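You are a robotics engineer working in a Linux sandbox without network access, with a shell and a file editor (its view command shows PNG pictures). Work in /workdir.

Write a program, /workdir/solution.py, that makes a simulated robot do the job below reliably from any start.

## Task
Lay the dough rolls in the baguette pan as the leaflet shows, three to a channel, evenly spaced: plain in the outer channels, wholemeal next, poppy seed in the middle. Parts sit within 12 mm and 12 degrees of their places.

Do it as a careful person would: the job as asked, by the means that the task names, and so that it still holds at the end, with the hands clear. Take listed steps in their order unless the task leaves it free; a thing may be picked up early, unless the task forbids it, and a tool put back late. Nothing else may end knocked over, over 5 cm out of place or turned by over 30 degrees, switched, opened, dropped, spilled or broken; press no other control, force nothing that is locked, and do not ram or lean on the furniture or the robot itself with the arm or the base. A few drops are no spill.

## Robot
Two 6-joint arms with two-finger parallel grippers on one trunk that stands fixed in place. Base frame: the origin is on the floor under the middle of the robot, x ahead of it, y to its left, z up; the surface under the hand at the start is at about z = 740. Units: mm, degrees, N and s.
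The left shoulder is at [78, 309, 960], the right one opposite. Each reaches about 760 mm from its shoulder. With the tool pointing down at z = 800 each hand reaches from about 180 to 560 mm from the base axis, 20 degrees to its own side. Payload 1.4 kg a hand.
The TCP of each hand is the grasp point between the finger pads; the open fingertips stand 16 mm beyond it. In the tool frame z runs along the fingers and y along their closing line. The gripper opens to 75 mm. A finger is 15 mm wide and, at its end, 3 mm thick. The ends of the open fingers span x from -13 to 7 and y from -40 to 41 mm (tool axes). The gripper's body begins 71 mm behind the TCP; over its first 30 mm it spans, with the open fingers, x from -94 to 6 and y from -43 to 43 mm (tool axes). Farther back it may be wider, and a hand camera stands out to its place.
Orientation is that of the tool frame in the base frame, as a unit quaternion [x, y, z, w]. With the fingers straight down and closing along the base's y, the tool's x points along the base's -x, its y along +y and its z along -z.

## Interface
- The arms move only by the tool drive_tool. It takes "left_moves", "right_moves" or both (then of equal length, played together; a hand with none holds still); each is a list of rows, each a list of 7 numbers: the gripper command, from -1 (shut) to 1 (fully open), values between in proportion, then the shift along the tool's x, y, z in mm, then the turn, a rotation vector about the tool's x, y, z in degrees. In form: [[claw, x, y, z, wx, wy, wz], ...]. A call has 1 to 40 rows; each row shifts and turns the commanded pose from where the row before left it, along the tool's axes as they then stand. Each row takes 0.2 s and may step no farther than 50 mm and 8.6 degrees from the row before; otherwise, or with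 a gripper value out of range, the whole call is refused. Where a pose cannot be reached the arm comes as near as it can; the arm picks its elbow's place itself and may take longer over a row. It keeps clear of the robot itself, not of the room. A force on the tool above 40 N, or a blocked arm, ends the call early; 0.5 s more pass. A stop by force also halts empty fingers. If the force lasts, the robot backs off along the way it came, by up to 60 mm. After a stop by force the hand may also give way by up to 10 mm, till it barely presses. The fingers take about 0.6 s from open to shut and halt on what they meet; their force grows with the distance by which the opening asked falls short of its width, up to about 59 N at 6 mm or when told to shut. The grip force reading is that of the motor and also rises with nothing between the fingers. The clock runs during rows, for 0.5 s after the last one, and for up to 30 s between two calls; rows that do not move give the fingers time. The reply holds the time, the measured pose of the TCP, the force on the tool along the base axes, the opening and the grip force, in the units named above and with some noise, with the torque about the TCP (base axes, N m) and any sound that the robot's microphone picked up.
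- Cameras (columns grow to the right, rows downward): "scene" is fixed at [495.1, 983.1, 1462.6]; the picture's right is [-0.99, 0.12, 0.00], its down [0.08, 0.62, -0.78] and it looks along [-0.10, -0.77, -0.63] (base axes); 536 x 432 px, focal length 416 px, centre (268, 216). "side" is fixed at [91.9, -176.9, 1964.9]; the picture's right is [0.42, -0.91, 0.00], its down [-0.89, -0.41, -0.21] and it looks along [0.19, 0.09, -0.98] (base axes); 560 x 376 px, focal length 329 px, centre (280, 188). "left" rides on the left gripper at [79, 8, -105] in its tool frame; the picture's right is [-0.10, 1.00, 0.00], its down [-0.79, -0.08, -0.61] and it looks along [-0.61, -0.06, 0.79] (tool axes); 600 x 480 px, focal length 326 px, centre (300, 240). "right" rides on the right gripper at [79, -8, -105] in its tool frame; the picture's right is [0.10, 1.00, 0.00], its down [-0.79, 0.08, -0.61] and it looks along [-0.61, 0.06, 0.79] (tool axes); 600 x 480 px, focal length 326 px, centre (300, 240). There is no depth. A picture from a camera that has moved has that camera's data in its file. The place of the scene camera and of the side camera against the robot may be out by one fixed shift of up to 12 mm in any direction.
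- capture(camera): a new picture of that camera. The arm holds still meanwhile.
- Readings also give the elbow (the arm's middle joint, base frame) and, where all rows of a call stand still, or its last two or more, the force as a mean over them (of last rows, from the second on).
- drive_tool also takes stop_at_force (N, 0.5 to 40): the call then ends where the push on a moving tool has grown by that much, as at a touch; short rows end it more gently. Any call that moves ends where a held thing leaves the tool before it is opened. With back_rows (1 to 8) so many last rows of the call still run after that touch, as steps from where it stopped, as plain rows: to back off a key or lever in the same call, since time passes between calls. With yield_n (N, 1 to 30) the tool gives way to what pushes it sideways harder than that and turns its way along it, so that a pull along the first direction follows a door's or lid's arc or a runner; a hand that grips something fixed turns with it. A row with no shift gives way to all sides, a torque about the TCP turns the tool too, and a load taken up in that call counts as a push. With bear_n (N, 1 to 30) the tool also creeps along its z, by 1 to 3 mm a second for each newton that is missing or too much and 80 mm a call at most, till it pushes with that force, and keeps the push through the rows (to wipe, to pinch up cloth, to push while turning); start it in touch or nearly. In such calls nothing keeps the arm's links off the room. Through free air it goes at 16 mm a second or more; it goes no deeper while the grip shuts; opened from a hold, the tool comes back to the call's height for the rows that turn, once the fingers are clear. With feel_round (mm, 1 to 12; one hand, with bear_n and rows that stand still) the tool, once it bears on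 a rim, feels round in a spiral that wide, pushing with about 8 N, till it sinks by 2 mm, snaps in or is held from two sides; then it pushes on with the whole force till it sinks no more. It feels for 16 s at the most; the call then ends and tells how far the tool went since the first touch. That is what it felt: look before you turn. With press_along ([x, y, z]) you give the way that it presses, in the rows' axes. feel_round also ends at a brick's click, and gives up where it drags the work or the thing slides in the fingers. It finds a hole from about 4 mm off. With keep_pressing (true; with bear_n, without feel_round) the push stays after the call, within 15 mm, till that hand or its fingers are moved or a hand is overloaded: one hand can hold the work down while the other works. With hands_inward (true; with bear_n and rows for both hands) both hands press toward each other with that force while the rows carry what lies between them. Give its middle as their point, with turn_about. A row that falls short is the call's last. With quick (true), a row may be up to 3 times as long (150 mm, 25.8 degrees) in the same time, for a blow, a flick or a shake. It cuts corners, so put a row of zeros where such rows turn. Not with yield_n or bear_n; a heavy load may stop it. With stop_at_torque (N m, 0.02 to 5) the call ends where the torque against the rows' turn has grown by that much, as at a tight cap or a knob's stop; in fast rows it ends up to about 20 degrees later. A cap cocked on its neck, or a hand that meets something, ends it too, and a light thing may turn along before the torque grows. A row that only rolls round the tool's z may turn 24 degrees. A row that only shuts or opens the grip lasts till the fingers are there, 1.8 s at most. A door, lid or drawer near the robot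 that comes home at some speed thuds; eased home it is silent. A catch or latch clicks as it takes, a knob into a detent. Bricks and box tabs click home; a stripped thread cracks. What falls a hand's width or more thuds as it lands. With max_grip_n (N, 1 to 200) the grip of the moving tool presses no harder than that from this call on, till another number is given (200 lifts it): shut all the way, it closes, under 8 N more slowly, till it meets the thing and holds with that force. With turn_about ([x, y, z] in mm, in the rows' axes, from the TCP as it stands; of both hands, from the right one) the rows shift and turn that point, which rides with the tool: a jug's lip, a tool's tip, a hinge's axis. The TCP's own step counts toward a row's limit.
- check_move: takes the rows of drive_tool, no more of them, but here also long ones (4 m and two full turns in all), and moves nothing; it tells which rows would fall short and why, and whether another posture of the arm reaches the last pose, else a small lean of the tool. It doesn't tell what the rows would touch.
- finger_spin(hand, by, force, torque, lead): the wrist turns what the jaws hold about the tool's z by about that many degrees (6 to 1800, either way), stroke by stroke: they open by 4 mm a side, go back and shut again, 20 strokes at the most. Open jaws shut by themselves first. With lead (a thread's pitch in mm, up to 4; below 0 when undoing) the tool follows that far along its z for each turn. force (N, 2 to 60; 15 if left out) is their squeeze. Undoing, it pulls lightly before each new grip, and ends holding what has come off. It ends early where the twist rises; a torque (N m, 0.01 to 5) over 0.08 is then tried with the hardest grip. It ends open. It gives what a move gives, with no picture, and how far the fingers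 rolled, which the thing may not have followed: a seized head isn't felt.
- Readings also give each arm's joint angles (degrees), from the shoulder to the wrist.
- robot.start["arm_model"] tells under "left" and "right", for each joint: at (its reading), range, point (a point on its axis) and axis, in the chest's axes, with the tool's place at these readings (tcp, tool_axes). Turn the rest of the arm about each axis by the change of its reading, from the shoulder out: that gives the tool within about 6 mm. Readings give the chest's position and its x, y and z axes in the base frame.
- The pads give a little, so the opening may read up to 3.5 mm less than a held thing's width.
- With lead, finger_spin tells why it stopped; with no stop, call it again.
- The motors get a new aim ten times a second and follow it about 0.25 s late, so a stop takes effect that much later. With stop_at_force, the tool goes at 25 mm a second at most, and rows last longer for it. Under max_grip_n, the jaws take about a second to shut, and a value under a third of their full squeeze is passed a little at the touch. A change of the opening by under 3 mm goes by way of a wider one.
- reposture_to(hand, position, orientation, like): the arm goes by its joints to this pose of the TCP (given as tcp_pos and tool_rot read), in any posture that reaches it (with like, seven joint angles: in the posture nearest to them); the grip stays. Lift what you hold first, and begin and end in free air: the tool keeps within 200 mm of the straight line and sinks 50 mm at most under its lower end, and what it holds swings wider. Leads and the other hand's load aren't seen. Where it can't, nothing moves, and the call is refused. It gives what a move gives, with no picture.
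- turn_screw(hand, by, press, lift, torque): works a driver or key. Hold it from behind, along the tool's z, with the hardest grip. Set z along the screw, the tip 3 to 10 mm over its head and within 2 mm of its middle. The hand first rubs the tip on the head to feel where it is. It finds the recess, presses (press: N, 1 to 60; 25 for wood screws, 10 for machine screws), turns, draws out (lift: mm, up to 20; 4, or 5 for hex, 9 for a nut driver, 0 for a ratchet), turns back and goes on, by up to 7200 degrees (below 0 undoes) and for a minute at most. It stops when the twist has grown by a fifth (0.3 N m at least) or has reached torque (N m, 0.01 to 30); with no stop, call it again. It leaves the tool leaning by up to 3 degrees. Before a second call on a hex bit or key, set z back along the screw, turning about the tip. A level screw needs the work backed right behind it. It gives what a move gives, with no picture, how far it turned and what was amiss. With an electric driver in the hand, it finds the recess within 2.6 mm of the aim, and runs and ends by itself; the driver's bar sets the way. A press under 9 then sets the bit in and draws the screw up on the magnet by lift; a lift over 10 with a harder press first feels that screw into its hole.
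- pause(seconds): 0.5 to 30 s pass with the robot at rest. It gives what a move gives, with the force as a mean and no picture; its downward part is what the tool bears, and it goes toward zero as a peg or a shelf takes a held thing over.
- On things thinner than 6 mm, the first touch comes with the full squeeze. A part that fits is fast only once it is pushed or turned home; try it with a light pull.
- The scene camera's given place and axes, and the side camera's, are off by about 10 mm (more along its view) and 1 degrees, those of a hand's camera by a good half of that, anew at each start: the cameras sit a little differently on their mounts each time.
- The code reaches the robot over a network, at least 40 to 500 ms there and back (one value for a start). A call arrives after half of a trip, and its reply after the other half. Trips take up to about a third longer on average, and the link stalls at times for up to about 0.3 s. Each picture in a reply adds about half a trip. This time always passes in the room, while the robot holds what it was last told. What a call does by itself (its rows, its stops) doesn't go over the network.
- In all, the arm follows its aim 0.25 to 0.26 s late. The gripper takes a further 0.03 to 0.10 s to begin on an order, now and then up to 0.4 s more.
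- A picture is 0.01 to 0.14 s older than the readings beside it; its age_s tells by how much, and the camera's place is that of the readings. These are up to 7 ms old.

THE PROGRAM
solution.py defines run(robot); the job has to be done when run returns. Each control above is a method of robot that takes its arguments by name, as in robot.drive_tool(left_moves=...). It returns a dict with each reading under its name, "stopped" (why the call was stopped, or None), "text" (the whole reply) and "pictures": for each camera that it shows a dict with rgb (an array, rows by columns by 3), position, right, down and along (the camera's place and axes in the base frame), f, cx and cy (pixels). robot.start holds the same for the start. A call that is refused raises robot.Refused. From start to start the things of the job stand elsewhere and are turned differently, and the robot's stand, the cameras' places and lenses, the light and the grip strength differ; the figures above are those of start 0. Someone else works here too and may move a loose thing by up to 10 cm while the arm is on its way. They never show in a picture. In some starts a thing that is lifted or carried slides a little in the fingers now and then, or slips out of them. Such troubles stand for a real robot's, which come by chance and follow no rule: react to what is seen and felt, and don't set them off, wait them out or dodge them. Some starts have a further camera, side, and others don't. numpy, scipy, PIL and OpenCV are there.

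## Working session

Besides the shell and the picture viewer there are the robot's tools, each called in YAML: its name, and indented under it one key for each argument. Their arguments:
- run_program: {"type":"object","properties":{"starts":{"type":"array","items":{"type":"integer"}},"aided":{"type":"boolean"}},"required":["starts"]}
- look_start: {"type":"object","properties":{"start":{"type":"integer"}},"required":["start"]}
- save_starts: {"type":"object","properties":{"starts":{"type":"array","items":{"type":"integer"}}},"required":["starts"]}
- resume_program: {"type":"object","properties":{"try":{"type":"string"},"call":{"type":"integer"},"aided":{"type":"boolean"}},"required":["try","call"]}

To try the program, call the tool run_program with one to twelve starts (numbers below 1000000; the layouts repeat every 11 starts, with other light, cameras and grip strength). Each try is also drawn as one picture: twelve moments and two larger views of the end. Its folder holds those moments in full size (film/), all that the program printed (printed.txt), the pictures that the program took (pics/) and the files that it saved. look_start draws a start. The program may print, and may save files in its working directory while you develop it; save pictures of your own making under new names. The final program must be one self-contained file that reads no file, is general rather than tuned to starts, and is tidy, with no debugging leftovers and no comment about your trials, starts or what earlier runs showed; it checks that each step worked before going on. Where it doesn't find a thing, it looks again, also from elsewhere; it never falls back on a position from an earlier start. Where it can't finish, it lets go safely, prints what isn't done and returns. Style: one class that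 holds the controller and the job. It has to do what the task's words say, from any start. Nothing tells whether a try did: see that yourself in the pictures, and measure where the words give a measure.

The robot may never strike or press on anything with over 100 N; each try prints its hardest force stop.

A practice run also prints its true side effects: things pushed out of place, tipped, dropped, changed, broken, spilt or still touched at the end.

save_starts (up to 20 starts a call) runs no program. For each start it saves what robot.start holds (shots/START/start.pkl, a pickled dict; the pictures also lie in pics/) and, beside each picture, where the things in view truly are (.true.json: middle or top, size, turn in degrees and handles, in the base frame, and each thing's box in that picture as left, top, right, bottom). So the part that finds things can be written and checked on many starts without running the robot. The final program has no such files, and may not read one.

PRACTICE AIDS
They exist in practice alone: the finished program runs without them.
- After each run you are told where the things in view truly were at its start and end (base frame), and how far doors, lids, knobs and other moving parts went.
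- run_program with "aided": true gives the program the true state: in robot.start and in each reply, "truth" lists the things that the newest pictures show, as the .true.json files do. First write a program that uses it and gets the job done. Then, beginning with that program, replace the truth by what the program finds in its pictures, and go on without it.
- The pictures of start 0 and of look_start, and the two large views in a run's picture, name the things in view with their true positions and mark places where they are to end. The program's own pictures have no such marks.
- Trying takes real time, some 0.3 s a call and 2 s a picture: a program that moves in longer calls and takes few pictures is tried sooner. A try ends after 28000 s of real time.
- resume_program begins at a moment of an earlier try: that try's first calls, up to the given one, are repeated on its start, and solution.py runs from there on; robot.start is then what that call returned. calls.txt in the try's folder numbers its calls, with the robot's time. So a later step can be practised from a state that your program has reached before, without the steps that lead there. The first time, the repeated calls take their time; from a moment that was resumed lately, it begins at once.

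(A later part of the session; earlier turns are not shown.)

```bash
cd /workdir && cat src/c1.py src/c2.py
```

```text
def spreads(mm, degrees):
    return np.r_[np.broadcast_to(mm, 3), np.broadcast_to(degrees, 3) * DEG]


def joint_loads(joints):
    """The pull of gravity on each joint, about 1 with the arm stretched out level."""
    _, shoulder, elbow, wrist, yaw, roll = np.moveaxis(joints, -1, 0)
    hand = np.sin(shoulder + elbow + wrist) * np.cos(yaw)
    fore = 0.7 * np.sin(shoulder + elbow - 0.24) + 0.3 * hand
    return np.stack([0 * yaw, 0.5 * np.sin(shoulder) + 0.5 * fore, fore, hand, np.sin(yaw), 0 * roll], -1)


def joint_play(joints):
    """How far friction holds each joint behind its aim."""
    return JOINT_PLAY + LOADED_PLAY * np.abs(joint_loads(joints))


def joint_errors(joints, errors):
    return errors[..., OFFSET, :] + errors[..., FLEX, :] * joint_loads(joints) + errors[..., DRIFT, :]


def foot_error(hand, errors):
    shoulder = SHOULDER * [1, SIDES[hand], 1]
    return shift(*shoulder) @ pose_from(errors[..., FOOT, :]) @ shift(*-shoulder)


def true_tool(hand, joints, errors):
    return foot_error(hand, errors) @ forward(hand, joints + joint_errors(joints, errors))


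# An arm's errors: its joints' offsets, their flex under load, what changes with posture, how the whole arm
# stands, and how the camera sits on its mount.
OFFSET, FLEX, DRIFT, FOOT, MOUNT = range(5)
ARM_MEANS = np.array([[0] * 6, [0, 0.65, 0.6, 0.85, -0.7, 0], [0] * 6, [0, 0, 0, 0, -0.8, 0], [0] * 6]) * DEG
ARM_SPREADS = np.array([np.array([0.8, 1.6, 1.2, 2.1, 2.1, 2.4]) * DEG, np.array([0.01, 0.9, 0.7, 0.5, 0.3, 0.01]) * DEG,
                        np.array([0.22, 0.2, 0.28, 0.3, 0.24, 0.28]) * DEG, spreads([11, 3, 2], [0.2, 0.9, 0.25]),
                        spreads(5.0, 0.5)])
# A perturbation of each of them in turn, after a first row of none.
NUDGES = np.eye(ARM_SPREADS.size + 1)[:, 1:].reshape(-1, *ARM_SPREADS.shape) * 1e-4
RIGHTING_TRIES, MOST_TRIES, MOST_LOOKS, MOST_SEARCHES, MOST_STEPS = 10, 14, 5, 40, 260
EDGE_NOISE = {"pan": 2.0, "board": 2.5, "fingers": 4.0, "poppy": 1.8, "plain": 1.2, "wholemeal": 1.2}


class Baker:
    """Both arms' controller, and the job of filling the pan."""

    def __init__(self, robot):
        self.robot = robot
        self.reply = robot.start
        self.rng = np.random.default_rng(0)
        self.mean, self.cov, self.free_blocks = np.zeros((0, 6)), np.zeros((0, 0)), []
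        self.pan, self.leaflet, self.boards, self.rolls = None, None, {}, []
        self.lost, self.unseen, self.searches, self.last_view = [], np.ones(len(SPOTS)), 0, None
        self.arms = {}
        for hand in SIDES:
            joints = read_joints(hand, robot.start)
            self.arms[hand] = SimpleNamespace(
                aim=joints, heading=np.zeros(6), gap=75.0, held=None, slips=0, seen_at=joints,
                mount=np.linalg.inv(read_pose(hand, robot.start)) @ view_of(robot.start["pictures"][hand]).eye,
                blocks=list(map(self.new_block, ARM_MEANS, ARM_SPREADS)))
            self.arms[hand].fingers = SimpleNamespace(kind="fingers", block=self.arms[hand].blocks[MOUNT])
            self.trust_readings(hand)
            self.arms[hand].open_view = self.view_from(hand, robot.start["pictures"][hand])

    # ---- What is known: one joint Gaussian over the arms' errors and the poses of all things, six numbers a block.

    def new_block(self, values, spread):
        if not self.free_blocks:
            self.free_blocks.append(len(self.mean))
            self.mean, self.cov = np.pad(self.mean, ((0, 1), (0, 0))), np.pad(self.cov, (0, 6))
        block = self.free_blocks.pop()
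        self.set_block(block, values, spread)
        return block

    def set_block(self, block, values, spread):
        index = np.arange(6) + 6 * block
        self.mean[block] = values
        self.cov[index], self.cov[:, index] = 0, 0
        self.cov[index, index] = np.asarray(spread) ** 2

    def new_thing(self, kind, values, spread, **more):
        return SimpleNamespace(kind=kind, pieces=pieces_of(kind), block=self.new_block(values, spread), **more)

    def forget(self, thing):
        self.rolls = without(self.rolls, [thing])
        self.free_blocks.append(thing.block)

    def spread_of(self, thing):
        return np.sqrt(np.diag(self.cov)).reshape(-1, 6)[thing.block]

    def pose_of(self, thing):
        return pose_from(self.mean[thing.block])

    def level_pose(self, roll):
        return pose_from(self.mean[roll.block] * [1, 1, 1, 1, 1, 0])

    def observe(self, rows, values, spread):
        """Takes in that these linear functions of the state have about these values."""
        gain = self.cov @ rows.T @ np.linalg.inv(rows @ self.cov @ rows.T + np.diag(np.square(spread)))
        self.mean = self.mean + (gain @ (values - rows @ self.mean.ravel())).reshape(-1, 6)
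        self.cov = self.cov - gain @ rows @ self.cov

    def entries(self, block, entries=range(6)):
        return np.eye(self.mean.size)[6 * block + np.array(entries)]

    def trust_readings(self, hand):
        """Takes in that the tool's position reads right on average over the table."""
        blocks = self.arms[hand].blocks
        joints = inverse(hand, station(hand, *grid([-35, 0, 35], [250, 450]).T, 850, 0, 0))
        misses = (true_tool(hand, joints, self.mean[blocks] + NUDGES[:, None]) - forward(hand, joints))[..., :3, 3].mean(1)
        rows = (misses[1:] - misses[0]).T / 1e-4 @ np.concatenate([self.entries(block) for block in blocks])
        self.observe(rows, rows @ self.mean.ravel() - misses[0], [1.5] * 3)

    def tool(self, hand, joints=None):
        """Where the tool truly is, now or at other readings of the joints."""
        joints = read_joints(hand, self.reply) if joints is None else joints
        return true_tool(hand, joints, self.mean[self.arms[hand].blocks])

    def joints_for(self, hand, pose):
        """What the joints have to read for the tool to be truly at a pose."""
        errors = self.mean[self.arms[hand].blocks]
        joints = inverse(hand, np.linalg.inv(foot_error(hand, errors)) @ pose)
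        return joints - joint_errors(joints - joint_errors(joints, errors), errors)

    def drift(self, hand, joints):
        """Forgets the part of the joints' errors that changes from posture to posture."""
        arm = self.arms[hand]
        moved = np.abs(joints - arm.seen_at)
        keep = np.exp(-moved / (20 * DEG) - moved.max() / (90 * DEG) - 0.03)
        index = np.arange(6) + 6 * arm.blocks[DRIFT]
        self.mean[arm.blocks[DRIFT]] *= keep
        self.cov[index] *= keep[:, None]
        self.cov[:, index] *= keep
        self.cov[index, index] += ARM_SPREADS[DRIFT] ** 2 * (1 - keep ** 2)
        arm.seen_at = joints

    def heights(self, rolls=()):
        """The height map of the table with the pan, the leaflet behind it, the boards and these rolls."""
        heights, pan = np.full(MAP_SHAPE, TABLE, np.float32), self.pose_of(self.pan)
        stamp(heights, pan, PAN_HALF, lambda x, y: pan_guard(x))
        stamp(heights, self.leaflet @ shift(150), (150, LEAFLET_HALF),
              lambda x, y: np.minimum((x + 150) * LEAFLET_SLOPE, LEAFLET_TOP))
        for board in self.boards.values():
            stamp(heights, self.pose_of(board), BOARD_HALF, lambda x, y: BOARD_TOP)
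        for roll in rolls:
            stamp(heights, self.level_pose(roll), (ROLL_HALF, ROLL_WIDE), roll_top)
        return heights

    # ---- Measuring outlines in a hand camera's picture.

    def view_from(self, hand, picture):
        arm, view = self.arms[hand], view_of(picture)
        view.hand, view.joints, view.gap = hand, read_joints(hand, self.reply), self.reply[hand + "_finger_gap"]
        view.blocks, view.measured = list(arm.blocks), []
        view.fingers, view.finger_pieces = arm.fingers, finger_pieces(view.gap)
        view.hand_mask = np.zeros(view.rgb.shape[:2], np.uint8)
        cover(view, np.linalg.inv(arm.mount), [gripper_body(view.gap), *view.finger_pieces], view.hand_mask)
        grey = np.median(view.rgb[view.hand_mask > 0], axis=0) + 15
        view.rgb, view.grey = view.rgb * np.clip(grey.mean() / grey, 0.88, 1.12).astype(np.float32), grey.mean()
        view.hand_mask = cv2.dilate(view.hand_mask, np.ones((15, 15)))
        view.free = cv2.distanceTransform(np.pad(1 - view.hand_mask, 1), cv2.DIST_L2, 3)[1:-1, 1:-1]
        self.last_view = view
        return view

    def things(self):
        return [thing for thing in (self.pan, *self.boards.values(), *self.rolls) if thing]

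    def lying(self, but=None):
        return without(self.rolls, [but] + [arm.held for arm in self.arms.values()])

    def sight(self, view, wanted):
        """For the things wanted, the visible stretches of their outlines and how they move with the estimate."""
        arm = self.arms[view.hand]
        errors = self.mean[view.blocks] + NUDGES
        from_tool = np.linalg.inv(arm.mount @ pose_from(errors[:, MOUNT]))
        from_room = from_tool @ np.linalg.inv(true_tool(view.hand, view.joints, errors))
        view.eye = np.linalg.inv(from_room[0])
        hidden = np.zeros(view.rgb.shape[:2], np.uint8)
        cover(view, from_tool[0], [gripper_body(view.gap)], hidden)
        layers = {"fingers": 0, "platform": 2e3, "pan": 3e3, "board": 4e3}
        platform = SimpleNamespace(kind="platform", block=0)

        def distance(thing):
            middle = self.mean[thing.block, :3]
            return layers.get(thing.kind, 1 if thing is arm.held else
                              np.linalg.norm(middle - view.eye[:3, 3]) - 3 * np.clip(middle[Z] - TABLE - 27, 0, 25))

        things = sorted([view.fingers, platform, *without(self.things(), wanted), *without(wanted, [view.fingers])],
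                        key=distance)
        sights, last = [], max(map(distance, wanted))
        for thing in things:
            if distance(thing) > last or thing.kind in KINDS and distance(thing) > 650:
                continue
            if thing is platform:
                cover(view, from_room[0], [grid(PLATFORM[:, X], span(PLATFORM[1, Y]), PLATFORM[:, Z])], hidden)
                continue
            columns, poses = np.add.outer(6 * np.array(view.blocks), np.arange(6)).ravel(), from_tool
            pieces = view.finger_pieces if thing is view.fingers else thing.pieces
            if thing is not view.fingers:
                own = pose_from(self.mean[thing.block] + NUDGES[:7, 0])
                frames = from_tool if thing is arm.held else from_room
                poses = np.r_[frames @ own[0], frames[0] @ own[1:]]
                columns = np.r_[columns, 6 * thing.block + np.arange(6)]
            if without([thing], wanted):
                cover(view, poses[0], pieces, hidden)
                continue
            points, pixels, normals, free = outline(view, poses[0], pieces, hidden, 2.0 + (thing.kind in layers))
            free &= np.linalg.norm(carry(poses[0], points), axis=1) < (700 if thing.kind in layers else 560)
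            if thing.kind in KINDS and thing is not arm.held and self.pan:
                to_pan = np.linalg.inv(self.pose_of(self.pan))
                free &= ~behind_pan(carry(to_pan @ own[0], points), (to_pan @ view.eye)[:3, 3])
                free &= ~behind_leaflet(self.leaflet, carry(own[0], points), view.eye[:3, 3])
            if free.sum() < 4:
                continue
            across = (project(view, carry(poses, points[free])) * normals[free, 2]).sum(-1)
            effects = np.zeros((free.sum(), self.mean.size))
            effects[:, columns] = (across[1:] - across[0]).T / 1e-4
            sights.append(SimpleNamespace(thing=thing, points=points[free], pixels=pixels[free], normals=normals[free],
                                          effects=effects, share=free.mean(), range=np.linalg.norm(poses[0, :3, 3])))
        return sights

    def align(self, view, things, searches=()):
        """Updates the estimate by the outlines of things, after a wide search for each group in `searches`."""
        prior, root = self.mean.copy(), np.linalg.cholesky(self.cov)
        error, known = np.zeros(len(root)), np.eye(len(root))
        for group in searches:
            sights = self.sight(view, group) if group else []
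            if not sights:
                continue
            doubt = np.linalg.inv(np.linalg.cholesky(known)).T
            effects = np.concatenate([s.effects for s in sights]) @ root
            reach = int(np.clip(3.5 * np.sqrt(((effects @ doubt) ** 2).sum(1).mean()), 6, 70))
            scores = np.concatenate([edge_scores(view, s.thing.kind, s.pixels, s.normals, reach) for s in sights])
            error += doubt @ likeliest_shift(scores, effects @ doubt, self.rng)
            known += effects.T @ effects / len(effects) / 2.0 ** 2
            self.mean = prior + (root @ error).reshape(-1, 6)
        for spread in (4.0, 2.5, 2.0, 1.5) if searches else (2.5, 2.0, 1.5):
            sights = self.sight(view, things) if things else []
            if not sights:
                self.mean = prior
                return []
            for s in sights:
                scores = edge_scores(view, s.thing.kind, s.pixels, s.normals, int(2 * spread) + 4)
                s.misses, s.strengths = nearest_edges(scores, spread)
            effects = np.concatenate([s.effects for s in sights]) @ root
            misses = np.concatenate([s.misses for s in sights])
            trust = np.concatenate([np.clip(s.strengths - 0.3, 0, 1) / EDGE_NOISE[s.thing.kind] ** 2 for s in sights])
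            aims, left = misses + effects @ error, misses
            for _ in range(3):
                weights = trust / (1 + (left / (spread / 2)) ** 2) ** 2
                known = np.eye(len(root)) + effects.T @ (effects * weights[:, None])
                error = np.linalg.solve(known, effects.T @ (weights * aims))
                left = aims - effects @ error
            self.mean = prior + (root @ error).reshape(-1, 6)
        self.cov = root @ np.linalg.solve(known, root.T)
        self.cov = (self.cov + self.cov.T) / 2
        for s, part in zip(sights, np.split(left, np.cumsum([len(s.misses) for s in sights]))):
            s.misses = part
            s.found = (np.abs(part) < max(1.5, 300 / s.range)) & (s.strengths > 0.45)
        return sights

    def measure(self, view, but=None):
        """Aligns all that a view has not been used for yet, and checks that the rolls are where they were."""
        things = without([view.fingers, *self.things()], [*view.measured, but])
        alone = [thing for thing in things if thing is view.fingers or thing is self.arms[view.hand].held]
        searches = [] if view.measured else [[thing] for thing in alone] + [without(things, alone)]
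        sights = self.align(view, things, searches)
        view.measured += things
        for sight in sights:
            if not without([sight.thing], self.lying()) and len(sight.found) >= 18 and sight.range < 450:
                self.review(view, sight)
        return sights

    def fit_roll(self, view, roll, may_turn=True):
        """Fits a roll to a view; if its outline is only partly found, also as slim as it looks lying on its side."""
        start, fits = (self.mean, self.cov), []
        _, y, z, _ = np.linalg.inv(self.level_pose(roll)) @ view.eye[:, 3]
        for tilt, handicap in ((self.mean[roll.block, TILT], 0), (np.arctan2(-y, z) + np.pi / 2, 0.08)):
            self.mean, self.cov = (values.copy() for values in start)
            self.mean[roll.block, TILT] = tilt
            self.shift_onto_edges([view], roll, spreads([5, 5, 2.5], [4, 3.5, 0]), 20)
            sight = next(iter(self.align(view, [roll])), None)
            fits.append((sight.found.mean() - handicap if sight else 0, sight, self.mean, self.cov))
            if not (may_turn and 0.4 < fits[-1][0] < 0.85):
                break
        _, sight, self.mean, self.cov = max(fits, key=lambda fit: fit[0])
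        return sight

    def review(self, view, sight):
        """Fits a roll anew if its outline was not found; doubts it if that fails, and drops it in a good view.

        Outlines show less well in the pan, so a roll that was laid there is given up less soon."""
        roll, found = sight.thing, sight.found.mean()
        upright = roll.belief is not None and self.ready(roll)
        laid = upright and self.in_pan(roll)
        if found < 0.75:
            mean, cov = self.mean.copy(), self.cov.copy()
            self.loosen(roll, spreads([8, 8, 3], [5, 4, 0]))
            anew = self.fit_roll(view, roll, may_turn=not laid)
            if anew and anew.share > 0.55 and anew.found.mean() > max(0.8, found + 0.2):
                found = anew.found.mean()
                _, across, _, turn, _, _ = step_between(pose_from(mean[roll.block]), self.pose_of(roll))
                if roll.belief is not None and (abs(turn) > 10 or abs(across) > 3 and not laid):
                    roll.belief = np.maximum(roll.belief, roll.belief.max() - 3)
            else:
                self.mean, self.cov = mean, cov
        absent = found < 0.3 or kind_seen(view, self.pose_of(roll), KIND_MARGIN) not in (None, roll.kind)
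        roll.doubted = absent or found < (0.4 if roll.kind == "poppy" else 0.55)
        good_view = sight.share > 0.75 and sight.range < 330
        roll.strikes = (roll.strikes + good_view) * roll.doubted
        if good_view and roll.strikes >= (3 if laid and not absent else 1):
            self.lose(roll, self.mean[roll.block, :3].copy(), upright)

    def drop_doubles(self):
        """Drops a roll that has turned out to be in the very place of one that was known before."""
        rolls = self.lying()
        for index, roll in enumerate(rolls):
            if any(roll_gap(self.pose_of(roll), self.pose_of(other)) < -20 for other in rolls[:index]):
                self.lose(roll, self.mean[roll.block, :3].copy(), False)

    def lose(self, roll, point, upright):
        """Drops a roll that is not where it was thought to be, to be looked for round a point."""
        roll.last_at, roll.last_yaw, roll.was_upright = point, self.mean[roll.block, YAW], upright
        self.forget(roll)
        if self.pan and roll.belief is not None:
            self.lost.append(roll)
            self.suspect(roll)

    def suspect(self, roll):
        """Notes where a lost roll may lie. One that was never handled may have been seen by mistake."""
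        roll.unseen = 0.1 + 5 * self.around(roll.last_at) if roll.tries else 0.5 * self.around(roll.last_at)

    def around(self, point):
        return np.exp(-0.5 * (np.linalg.norm((self.spots() - point)[:, :2], axis=1) / 90) ** 2)

    def recognise(self, roll):
        """Takes a newly found roll for the nearest one of its kind that was lost."""
        def distance(old):
            return np.linalg.norm(old.last_at - self.mean[roll.block, :3]) if old.kind == roll.kind else np.inf

        old = min(self.lost, key=distance, default=None)
        if old and distance(old) < 140:
            self.lost = without(self.lost, [old])
            roll.tries, roll.looks, roll.was_upright = old.tries, old.looks * (distance(old) < 25), old.was_upright
            roll.restings, roll.slips = old.restings, old.slips
            turn = wrapped(self.mean[roll.block, YAW] - old.last_yaw)
            if distance(old) < 7 and abs(wrapped(turn, np.pi)) < 6 * DEG:
                roll.old_belief = np.roll(old.belief[::-1], 1) if abs(turn) > np.pi / 2 else old.belief

    def discover(self, view):
        """Adds the rolls that a view shows and that are not known yet; a dropped one may lie on top of others."""
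        def apart(poses, roll):
            return poses[shared_length(poses, self.pose_of(roll)) < (0.4 if piled else 0.05)]

        piled = any(old.tries for old in self.lost) or self.searches > MOST_SEARCHES / 3
        guesses, heights = roll_guesses(view)[:5000], self.pan and self.heights(self.lying() if piled else ())
        for roll in self.lying():
            guesses = apart(guesses, roll)
        for _ in range(12):
            if not len(guesses):
                break
            guess, kind = guesses[0], kind_seen(view, guesses[0])
            guesses = guesses[np.abs(guesses - guess)[:, :2].dot([60, 0, 0, 1]).max(1) > 9]
            if kind is None:
                continue
            values = values_of(guess)
            if self.pan:
                z, values[PITCH], _ = resting(heights, *values[[X, Y, YAW]])
                ray = view.eye[:3, 3] - values[:3]
                values[:3] += ray * (z - values[Z]) / ray[Z]
            roll = self.new_thing(kind, values, spreads([50, 50, 6], [20, 5, 0.01]),
                                  tries=0, slips=0, restings=0, looks=0, strikes=0,
                                  belief=None, old_belief=None, doubted=False, was_upright=False)
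            state = self.mean.copy(), self.cov.copy()
            sight = self.fit_roll(view, roll)
            if sight and whole_outline(sight) and kind_seen(view, self.pose_of(roll)) == kind and all(
                    roll_gap(self.pose_of(roll), self.pose_of(other)) > -9 for other in self.lying()):
                roll.doubted = sight.found.mean() < 0.85 or not kind_seen(view, self.pose_of(roll), KIND_MARGIN)
                self.recognise(roll)
                self.rolls.append(roll)
                view.measured.append(roll)
                guesses = apart(guesses, roll)
            else:
                self.mean, self.cov = state
                self.forget(roll)

    def in_pan(self, roll):
        return over_pan((np.linalg.inv(self.pose_of(self.pan)) @ self.pose_of(roll))[:3, 3])

    def rest_of(self, roll):
        return resting(self.heights(self.lying(but=roll)), *self.mean[roll.block, [X, Y, YAW]])

    def judge_tilts(self, view, undisturbed=False):
        """Lets new rolls rest on what is under them, and weighs how each roll in a view is turned about its axis."""
        for roll in self.lying():
            if roll.belief is None:
                z, pitch, even = self.rest_of(roll)
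                laid = even and (roll.was_upright or undisturbed and z > TABLE + ROLL_FLAT + 3)
                roll.belief = tilt_prior(0, DEG, 0.03 if laid else 0.75 if even else 0.9)
                if roll.old_belief is not None:
                    roll.belief = np.log(0.7 * chances(roll.old_belief) + 0.3 * chances(roll.belief))
                self.observe(self.entries(roll.block, [Z, PITCH]), [z + (not laid), pitch],
                             [0.6, 0.6 * DEG] if laid else [1.3, 2 * DEG] if even else [3, 4 * DEG])
        on_flat = [roll for roll in self.lying() if not self.in_pan(roll)]
        for s in self.sight(view, on_flat) if on_flat else []:
            if s.share > 0.5 and s.range < 400 and not s.thing.doubted:
                s.thing.belief = (np.maximum(s.thing.belief, s.thing.belief.max() - 9)
                                  + tilt_evidence(view, s, self.mean[s.thing.block, YAW:]))
        for roll in self.lying():
            if roll.tries >= RIGHTING_TRIES:
                roll.belief = tilt_prior(0, DEG, 0.01)
            self.mean[roll.block, TILT] = TILTS[roll.belief.argmax()]

    def shift_onto_edges(self, views, thing, spread, reach):
        """Moves one thing, by about this spread, to where its outline best fits these views.

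        Returns how distinct the edges there are that fix its distance from the robot."""
        sights = [(view, s) for view in views for s in self.sight(view, [thing])]
        if not sights:
            return 0.0
        scores = np.concatenate([edge_scores(view, thing.kind, s.pixels, s.normals, reach) for view, s in sights])
        effects = np.concatenate([s.effects[:, 6 * thing.block:][:, :6] for _, s in sights])
        step = spread * likeliest_shift(scores, effects * spread, self.rng)
        self.mean[thing.block] += step
        nearness = np.exp(-0.5 * ((np.arange(-reach, reach + 1) - (effects @ step)[:, None]) / 3) ** 2)
        telling = effects[:, X] ** 2 / ((effects[:, :2] ** 2).sum(1) + 1e-9) + 1e-6
        return np.average((scores * nearness).max(1), weights=telling)

    def find_outline(self, views, thing):
        """Finds the pan or a board near where it is thought to be, trying several distances from the robot."""
        start, fits = self.mean[thing.block].copy(), []
        self.shift_onto_edges(views, thing, spreads([25, 25, 0], [3, 0, 0]), 70)
        rough = self.mean[thing.block].copy()
        for x in start[X] + span(42, 7):
            self.mean[thing.block] = np.r_[x, rough[1:]]
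            self.shift_onto_edges(views, thing, spreads([6, 6, 0], [0.8, 0, 0]), 18)
            fit = self.shift_onto_edges(views, thing, spreads([2.5, 2.5, 0], [0.3, 0, 0]), 10)
            fits.append((fit, self.mean[thing.block].copy()))
        self.set_block(thing.block, max(fits, key=lambda option: option[0])[1], spreads([5, 5, 0.1], [1, 0.01, 0.01]))

    def map_table(self, views):
        """Builds the picture of the table anew from views of both hands; False if they do not agree on the pan."""
        for thing in self.things():
            self.forget(thing)
        self.pan, self.boards = None, {}
        for view in views:
            view.blocks[DRIFT] = self.new_block(np.zeros(6), ARM_SPREADS[DRIFT])
        pans = [self.map_side([view for view in views if view.hand == hand]) for hand in SIDES]
        agreed = all(pans) and np.abs(step_between(*map(self.pose_of, pans))).max() < 45
        if agreed:
            left, right = (self.entries(pan.block, [X, Y, YAW]) for pan in pans)
            self.observe(left - right, 0, [0.3, 0.3, 0.03 * DEG])
            self.leaflet = self.pose_of(self.pan) @ shift(LEAFLET_FOOT)
            self.forget(pans[0])
            for roll in self.rolls:
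                roll.doubted |= self.in_pan(roll)
            for view in views:
                self.judge_tilts(view, undisturbed=True)
        else:
            self.pan = None
        self.free_blocks += [view.blocks[DRIFT] for view in views]
        return agreed

    def map_side(self, views):
        """Finds the rolls, the board and the pan in one hand's views; returns the pan, or None."""
        self.pan, hand = None, views[0].hand
        self.find_mount(views)
        for view in views:
            self.measure(view)
            self.discover(view)
        place = find_pan(views)
        if place is None:
            return None
        self.pan = self.new_thing("pan", values_of(shift(-10) @ place), 1)
        self.find_outline(views, self.pan)
        beside = self.pose_of(self.pan) @ shift(*np.array(BOARD_BESIDE_PAN) * [1, SIDES[hand]])
        self.boards[hand] = self.new_thing("board", values_of(beside), 1)
        self.find_outline(views, self.boards[hand])
        self.leaflet = self.pose_of(self.pan) @ shift(LEAFLET_FOOT)
        for view in views:
            self.measure(view)
        self.start_over(views)
        return self.pan

    def find_mount(self, views):
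        """Finds how a hand's camera sits on its mount, from where the fingers show in all its views."""
        fingers = views[0].fingers
        self.mean[fingers.block] = 0
        for scale, reach in ((1.0, 40), (0.4, 14), (0.15, 6)):
            self.shift_onto_edges(views, fingers, ARM_SPREADS[MOUNT] * scale, reach)
        self.set_block(fingers.block, self.mean[fingers.block], spreads(1.3, 0.5))

    def start_over(self, views):
        """Aligns one hand's views once more, so that a wrong first match in one of them does not stay.

        The pan comes last and is found in all views at once, as a single one may take other lines for its rim."""
        hand = views[0].hand
        for view in views:
            view.measured = []
            for part in (OFFSET, FLEX, DRIFT, FOOT):
                self.set_block(view.blocks[part], self.mean[view.blocks[part]] * (part != DRIFT), ARM_SPREADS[part])
        self.trust_readings(hand)
        board = self.boards[hand].block
        self.set_block(board, self.mean[board], spreads([12, 12, 0.1], [2, 0.01, 0.01]))
        for roll in self.rolls:
            if self.nearer_hand(self.pose_of(roll)) == hand:
                x, y, _, yaw, _, _ = self.mean[roll.block]
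                z, pitch, _ = resting(self.heights(), x, y, yaw)
                self.set_block(roll.block, [x, y, z, yaw, pitch, 0], spreads([10, 10, 3], [3, 4, 0.01]))
        for view in views:
            self.measure(view, but=self.pan)
        self.find_outline(views, self.pan)
        for view in views:
            self.measure(view)
```

```bash
cd /workdir && cat src/plan.py src/c3.py src/c4.py
```

```text
# ---- Shapes and costs for planning.

HOVER, GRIP_FORCE, OPENING = 75.0, 12.0, 9.0
# How far the fingertips go below a roll's axis. Only the shallow grip lets it touch down in a channel before they do.
SHALLOW, DEEP, ENOUGH_TO_LIFT, ENOUGH_TO_TOW = -1.2, 4.0, -1.8, -5.0
HANDY_X, HANDY_REACH, TOW, NEAREST_CHANNEL, MOST_SLIDE = 405.0, 640.0, 80.0, 212.0, 31.0
UPRIGHT_GAP, PAD_GIVE, TIP_POINTS = 30.8, 2.5, 24
PARK = np.array([55, -10, 95, 80, 0, 0]) * DEG
# Where a hand first looks from: swing, reach and height of the wrist's line, outward tilt, tool roll, finger gap.
STATIONS = [(20, 330, 1020, 8, 100, 75), (5, 310, 1030, 8, 0, 20), (-22, 400, 1000, 12, -105, 75),
            (0, 370, 1020, 12, -85, 45), (25, 400, 1000, 12, -60, 75), (15, 500, 980, 15, 10, 20)]


def station(hand, swing, reach, height, tilt, roll):
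    side = SIDES[hand]
    return (shift(SHOULDER[X], side * SHOULDER[Y], height) @ spin(Z, side * swing * DEG) @ shift(reach)
            @ spin(Y, np.pi - tilt * DEG) @ spin(Z, side * roll * DEG) @ shift(TOOL[X]))


def postures(rng, count=24000):
    """Random postures with the hand camera above the table."""
    joints = rng.uniform([-65, -30, 36, 110, -45, -105], [65, 85, 140, 200, 45, 105], (count, 6)) * DEG
    joints[:, 3] -= joints[:, 1] + joints[:, 2]
    height = forward("left", joints)[:, Z, 3]
    return joints[(joint_margin(joints) > 4 * DEG) & (height > 795) & (height < 1050)]


def gripper_points(gaps):
    """Points all over the hand at each gap, from the fingertips back: x, y, z and the room that each one needs."""
    points = []
    for z in (16, 12, 8, 3, -2, -8, -14, -20, -28, -36, -44, -52):
        front, back, thick = (np.interp(-z, -FINGER[:, 0], column) for column in FINGER.T[1:])
        for share in np.linspace(0, 1, 3 if z > -20 else 5):
            outer = thick + share * min(0, 2 - thick / 2)
            points += [[front + share * (back - front), side * out, z, side / 2]
                       for side in (1, -1) for out in ([outer, 0] if z > 10 else [outer])]
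    points += [[x, side * 27, z, side / 2] for x, side, z in grid(np.linspace(-94, 6, 6), [1, -1], [-101, -57])]
    wrist = carry(spin(Z, np.arange(8) * np.pi / 4), grid([42], [0], [-140, -200, -260])).reshape(-1, 3) - [TOOL[X], 0, 0]
    fixed = np.r_[gripper_body(0), wrist, grid([66, 92], span(20, 3), [-120, -91])]
    x, y, z, follows = np.r_[points, np.c_[fixed, np.zeros(len(fixed))]].T
    needs = np.interp(-z, [-16, -8, 10, 57], [0, 0.5, 2.5, 4])
    return np.stack(np.broadcast_arrays(x, y + np.multiply.outer(gaps, follows), z, needs), -1)


def fingertips(gaps):
    return gripper_points(gaps)[..., :TIP_POINTS, :]


def off_platform(points):
    return np.maximum(PLATFORM[0] - points, points - PLATFORM[1]).max(-1)


def room_above(heights, poses, points):
    """How much room the points, at each pose, have beyond what they need."""
    places = carry(poses, points[..., :3])
    return (places[..., Z] - height_at(heights, places) - points[..., 3]).min(-1)


def slant_cost(poses):
    """The cost of a tool that leans across the roll or is pitched along it."""
    lean, pitch = (np.arcsin(np.clip(poses[..., Z, axis], -1, 1)) / DEG for axis in (Y, X))
    return np.where(poses[..., Z, Z] < -0.45, (lean / 16) ** 2 + (pitch / 22) ** 2, np.inf)


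def stretch_cost(joints):
    """The cost of an arm so straight that it wavers."""
    return 30 * ramp(joints[..., ELBOW], STEADY_ELBOW + DEG, JOINT_LOW[ELBOW])


def strain_cost(joints):
    margin = joint_margin(joints) / DEG
    return np.where(margin > 2.0, 6 / np.maximum(margin, 1) + stretch_cost(joints), np.inf)


def chances(belief):
    weights = np.exp(belief - belief.max())
    return weights / weights.sum()


def chance_near(belief, tilt, within):
    return chances(belief)[np.abs(wrapped(TILTS - tilt)) <= within].sum()


def righting_cost(belief, turns):
    """How much work a roll will still be after it is laid down turned by these angles about its axis."""
    tilts = np.abs(wrapped(np.add.outer(turns, TILTS))) / DEG
    return (12 * ramp(tilts, 6, 24) + tilts / 4) @ chances(belief)


def facing_cost(belief, turns, spots):
    """For each spot and turn, the cost of a flat side that is left facing the robot.

    A roll has to be seen and taken from the side opposite its flat one to be set upright."""
    tilts = wrapped(np.add.outer(turns, TILTS))
    facing = ramp(-np.multiply.outer(spots[:, X, Y], np.sign(tilts)), 0, 0.8)
    return 40 * (facing * ramp(np.abs(tilts), 35 * DEG, 60 * DEG)) @ chances(belief)


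def settled(belief, turn, lean):
    """The belief about a roll's tilt after it has been turned by an angle and let go by fingers with this lean."""
    tilts = wrapped(TILTS + turn)
    rights_itself = chances(belief) * (1 - ramp(np.abs(tilts), 12 * DEG, 30 * DEG))
    spread = np.exp(-0.5 * (wrapped(TILTS[:, None] - tilts) / (18 * DEG)) ** 2) * ANY_TILT.clip(0.2, 2)[:, None]
    upright = np.exp(tilt_prior(0, DEG, 0.02))
    after = rights_itself.sum() * upright + (spread / spread.sum(0)) @ (chances(belief) - rights_itself)
    # The flat side is easily taken for one on the opposite side, so a roll that has been turned gets a second look.
    after = after + 0.2 * (abs(wrapped(turn)) > 22 * DEG) * np.roll(after, len(TILTS) // 2)
    return np.log(after + (0.002 + 0.3 * ramp(lean, 0.45, 0.75)) * ANY_TILT / ANY_TILT.sum())


def telling_sides(belief):
    """How much a roll's likely tilts differ in outline when it is seen from each of TILTS, counted from above."""
    reach = (cross_sections(np.zeros(1), TILTS)[:, 0] @ [np.cos(TILTS), np.sin(TILTS)]).max(1).T
    doubt = (reach - (reach @ chances(belief))[:, None]) ** 2 @ chances(belief)
    return np.sqrt(doubt + np.roll(doubt, len(TILTS) // 2))

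    # ---- Moving.

    def send(self, hand, rows):
        """Plays rows; False if they were cut short. The grip is limited only for a roll, as that slows the fingers."""
        force = GRIP_FORCE if self.arms[hand].held or self.arms[hand].gap == 0 else 200
        for first in range(0, len(rows), 40):
            self.reply = self.robot.drive_tool(**{hand + "_moves": rows[first:first + 40]}, max_grip_n=force)
            halted = SIDES if self.reply["stopped"] else [hand] * ("out of reach" in self.reply["text"])
            for name in halted:
                self.stay(name)
            if halted:
                return False
        return True

    def stay(self, hand):
        """Makes the arm's present pose its aim, which is not known after rows that were cut short."""
        self.arms[hand].aim = read_joints(hand, self.reply)
        position, orientation, like = (list(self.reply[f"{hand}_{name}"])
                                       for name in ("tcp_pos", "tool_rot", "joint angles"))
        with suppress(self.robot.Refused):
            self.reply = self.robot.reposture_to(hand=hand, position=position, orientation=orientation, like=like)

    def drive(self, hand, goals, stride=45.0, rest=2):
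        """Moves through these readings of the joints, aiming each joint ahead by what its friction holds it back."""
        if joint_margin(np.array(goals)).min() < 0:
            return False
        arm, now = self.arms[hand], read_joints(hand, self.reply)
        path, lead = [arm.aim], arm.aim - now
        for goal in goals:
            way, play = goal - now, joint_play(goal)
            goes_on = (lead * np.sign(way) > 0.6 * play) & (np.abs(lead) < 1.5 * play) & (np.abs(way).max() < 15 * DEG)
            stays = (np.abs(way) < 0.06 * DEG) & (np.abs(lead) < 1.5 * play)
            lead = np.where(goes_on | stays, lead, play * np.sign(way) * (0.8 + 0.2 * ramp(np.abs(way), 0, DEG)))
            path.append(goal + lead)
            now, arm.heading = goal, np.where(stays, arm.heading, np.sign(way))
        return self.aim_along(hand, path, stride, rest)

    def aim_along(self, hand, path, stride, rest=2):
        claw, self.arms[hand].aim = self.arms[hand].gap / 37.5 - 1, path[-1]
        rest += 6 * (np.array(path)[:, ELBOW].min() < STEADY_ELBOW)
        return self.send(hand, rows_along(hand, path, claw, stride) + [[claw, 0, 0, 0, 0, 0, 0]] * rest)

    def set_gap(self, hand, gap):
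        self.arms[hand].gap = gap
        self.send(hand, [[gap / 37.5 - 1, 0, 0, 0, 0, 0, 0]] * 2)
        return self.reply[hand + "_finger_gap"]

    def line(self, hand, pose, stride=20.0):
        """Moves the tool straight to a pose."""
        start = self.tool(hand)
        count = int(np.linalg.norm(pose[:3, 3] - start[:3, 3]) / 20) + 1
        goals = self.joints_for(hand, np.array([blend(start, pose, (i + 1) / count) for i in range(count)]))
        return self.drive(hand, goals, stride)

    def miss(self, hand, pose):
        return np.linalg.norm(self.tool(hand)[:3, 3] - pose[:3, 3])

    def trim(self, hand, pose):
        """Makes up for a small miss. The elbow, being inexact, stays; other joints turn back only for a real gain."""
        arm, now = self.arms[hand], read_joints(hand, self.reply)
        effects = (self.tool(hand, now + DEG * np.eye(6)) - self.tool(hand))[:, :3, 3].T
        miss, options = (pose - self.tool(hand))[:3, 3], []
        for swing, shoulder, wrist in product((0, 1), repeat=3):
            used = effects * [swing, shoulder, 0, wrist, 0, 0]
            step = np.linalg.solve(used.T @ used + 0.6 * np.eye(6), used.T @ miss)
            slack = 1.6 * joint_play(now) / DEG * np.sign(step) * (step * arm.heading < 0)
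            cost = np.sum((miss - used @ step) ** 2) + 0.6 * step @ step + np.sum((0.08 * effects * slack) ** 2)
            options.append((cost, step + slack))
        step = min(options, key=lambda option: option[0])[1]
        arm.heading = np.where(step, np.sign(step), arm.heading)
        return self.aim_along(hand, [arm.aim, arm.aim + step * DEG], 10)

    def ease_to(self, hand, pose, slide=0.0, short=7.0):
        """Comes down to a pose along the fingers; whether it got there, or at most so much short of it.

        With a slide, the fingers touch down so far above the pose and stay pressing lightly."""
        end, (x, y, z, *_) = shift(z=slide) @ pose, step_between(pose, self.tool(hand))
        if np.hypot(x, y) > 7:
            self.line(hand, pose @ shift(z=min(z, -30)))
        if not (self.line(hand, pose @ shift(z=-9 - slide), 14) and self.line(hand, shift(z=-3 * (slide > 1)) @ pose, 8)):
            return False
        if slide > 1:
            end[Z, 3] = min(end[Z, 3], self.tool(hand)[Z, 3])
        for _ in range(3):
            if 1.6 + slide / 2 < self.miss(hand, end) < 16 and not self.trim(hand, end):
                return False
        return self.miss(hand, end) < 9 and step_between(end, self.tool(hand))[Z] > -short

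    def back_off(self, hand):
        """Draws the hand back along its fingers, or straight up where that is out of reach."""
        tool = self.tool(hand)
        for pose in (tool @ shift(z=-HOVER), shift(z=HOVER) @ tool, tool @ shift(z=-HOVER / 2)):
            if joint_margin(self.joints_for(hand, pose)) > 0:
                return self.line(hand, pose)
        return False

    def obstacles(self, rolls, width=3):
        return cv2.dilate(self.heights(rolls), np.ones((width, width)))

    def body_room(self, hand, joints, points):
        """How much nearer to the robot's body the hand may come at these readings, truly and as its guard sees it."""
        guarded = off_platform(carry(forward(hand, joints), points[..., :3])) - GUARD_MARGIN
        true = off_platform(carry(self.tool(hand, joints), points[..., :3])) - 3
        return np.minimum(np.where(points[..., 3] >= 0, guarded, np.inf), true).min(-1)

    def room(self, hand, joints, points, heights):
        return np.minimum(room_above(heights, self.tool(hand, joints), points), self.body_room(hand, joints, points))

    def hand_points(self, hand):
        arm = self.arms[hand]
        points = gripper_points(max(arm.gap, self.reply[hand + "_finger_gap"]))
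        if arm.held:
            skin = carry(self.pose_of(arm.held), roll_skin(span(78, 9))[:, ::8].reshape(-1, 3))
            points = np.r_[points, np.c_[skin, np.full(len(skin), -0.1)]]
        return points

    def travel(self, hand, goal):
        """Goes to a posture by the lowest way that is clear of everything, with the other arm parked."""
        for other in without(SIDES, [hand]):
            self.park(other)
        return self.swing_to(hand, goal)

    def park(self, hand):
        goal = PARK * [SIDES[hand], 1, 1, 1, 1, 1]
        if np.abs(read_joints(hand, self.reply) - goal).max() > 8 * DEG:
            self.swing_to(hand, goal)

    def swing_to(self, hand, goal):
        now, stride = read_joints(hand, self.reply), 35 if self.arms[hand].held else 48
        if joint_margin(goal) < 0:
            return False
        if self.pan is None:
            return self.drive(hand, [goal], stride)
        heights = self.obstacles(self.lying(), 9)
        points, best = self.hand_points(hand), (-np.inf, None)
        wanted = min(18, self.room(hand, np.array([now, goal]), points, heights).min() - 1)
        middle = inverse(hand, station(hand, 10, 330, 1010, 8, 0))
        ways = [[]] + [[end + share * (middle - end) * [0, 1, 1, 1, 1, 0] for end in (now, goal)]
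                       for share in (0.2, 0.4, 0.7, 1.0)]
        for way in ways + [[middle], [ways[-1][0], middle, ways[-1][1]]]:
            path = [now, *way, goal]
            joints = np.concatenate([np.linspace(a, b, 14) for a, b in zip(path, path[1:])])
            room = self.room(hand, joints, points, heights).min()
            best = max(best, (room, path[1:]), key=lambda option: option[0])
            if room >= wanted:
                break
        return self.drive(hand, best[1], stride, rest=3)

    # ---- Looking.

    def snap(self, hand):
        return self.view_from(hand, self.robot.capture(camera=hand)["pictures"][hand])

    def survey(self):
        """Looks over the table with both hands and maps it; once more, from farther round, if that fails."""
        for turn in (0, -18, 18):
            views = []
            for hand in SIDES:
                for swing, *rest, gap in STATIONS:
                    self.arms[hand].gap = gap
                    self.travel(hand, inverse(hand, station(hand, swing + turn, *rest)))
                    views.append(self.snap(hand))
            if self.map_table(views):
                # A roll is overlooked most easily on the bare table beyond the pan and the boards.
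                self.unseen = np.where(np.abs(SPOTS[:, Y]) > PAN_HALF[Y] - 40, 0.5, 0.1) + (SPOTS[:, X] > PAN_HALF[X])
                for view in views:
                    self.tick_off(view)
                return True
        return False

    def look(self, hand, search=False):
        """Takes a picture and brings everything in line with it; rolls that have moved are looked for anew."""
        view, known = self.snap(hand), len(self.rolls)
        self.drift(hand, view.joints)
        view.sights = self.measure(view)
        self.drop_doubles()
        if search or len(self.rolls) < known or self.missing():
            self.discover(view)
            self.tick_off(view)
        self.judge_tilts(view)
        return view

    def spots(self):
        return carry(self.pose_of(self.pan), SPOTS)

    def sight_quality(self, view, eyes, points, radius, steep=(0.4, 0.85)):
        """How good a sight, from 0 to 1, a camera like this view's has from these poses of a ball round each point."""
        seen = carry(np.linalg.inv(eyes), points)
        ranges, above = np.linalg.norm(seen, axis=-1), eyes[..., None, Z, 3] - points[:, Z]
        clear = (sample(view.free, project(view, seen)) * ranges / view.focal > radius) & (seen[..., Z] > 60)
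        clear &= ~behind_leaflet(self.leaflet, points, eyes[..., :3, 3])
        return clear * ramp(ranges, 500, 300) * ramp(above / ranges, *steep)

    def tick_off(self, view):
        for search in (self, *self.lost):
            search.unseen *= 1 - 0.85 * self.sight_quality(view, view.eye, self.spots(), 70)

    def look_from_best(self, merit_of, hands=SIDES, search=False):
        """Looks from the posture whose camera pose has the highest merit; False if none has any."""
        heights, options = self.obstacles(self.lying(), 15), []
        for hand in hands:
            arm, now = self.arms[hand], read_joints(hand, self.reply)
            joints = postures(self.rng)
            merits = merit_of(arm.open_view, self.tool(hand, joints) @ arm.mount)
            merits = merits / (1 + 0.1 * np.abs(joints - now).max(1))
            order = np.argsort(-merits)[:300]
            order = order[self.room(hand, joints[order], gripper_points(75), heights) > 22]
            options += [(merits[i], hand, joints[i]) for i in order[:1] if merits[i] > 0]
        if options:
            _, hand, joints = max(options, key=lambda option: option[0])
            self.arms[hand].gap = 75.0
            self.travel(hand, joints)
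            self.look(hand, search)
        return bool(options)

    def missing(self):
        """The kinds of which fewer rolls are known than the pan takes."""
        return [kind for kind in KINDS
                if sum(roll.kind == kind for roll in self.rolls) < len(PLACES_ALONG) * RECIPE.count(kind)]

    def hopes(self):
        """For each spot, how likely it is that a missing roll has been overlooked there."""
        return self.unseen + sum(roll.unseen for roll in self.lost if roll.kind in self.missing())

    def seek_rolls(self):
        weights = np.sqrt(self.hopes())
        drawn = self.rng.choice(len(SPOTS), 220, p=weights / weights.sum())
        points, weights = self.spots()[drawn], weights[drawn]
        self.look_from_best(lambda view, eyes: self.sight_quality(view, eyes, points, 70) @ weights, search=True)

    def study(self, roll):
        """Looks closely at a roll: from above if it is in doubt, else from where its likely tilts differ most."""
        pose, telling = self.level_pose(roll), telling_sides(roll.belief)
        spine = carry(pose, grid(span(72, 5), [0], [0]))

        def merit_of(view, eyes):
            x, y, z = carry(np.linalg.inv(pose), eyes[:, :3, 3]).T
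            nearness = 1 / np.maximum(x ** 2 + y ** 2 + z ** 2, 170 ** 2)
            if roll.doubted:
                return self.sight_quality(view, eyes, spine, 22).min(-1) * z * nearness
            seen = self.sight_quality(view, eyes, spine, 22, steep=(0.25, 0.3)).min(-1) > 0.5
            return seen * np.interp(np.arctan2(-y, z), TILTS, telling) * np.hypot(y, z) * nearness

        roll.looks += 1
        self.look_from_best(merit_of, [self.nearer_hand(pose)])

    def nearer_hand(self, *poses):
        return "left" if sum(pose[Y, 3] for pose in poses) > 0 else "right"
```

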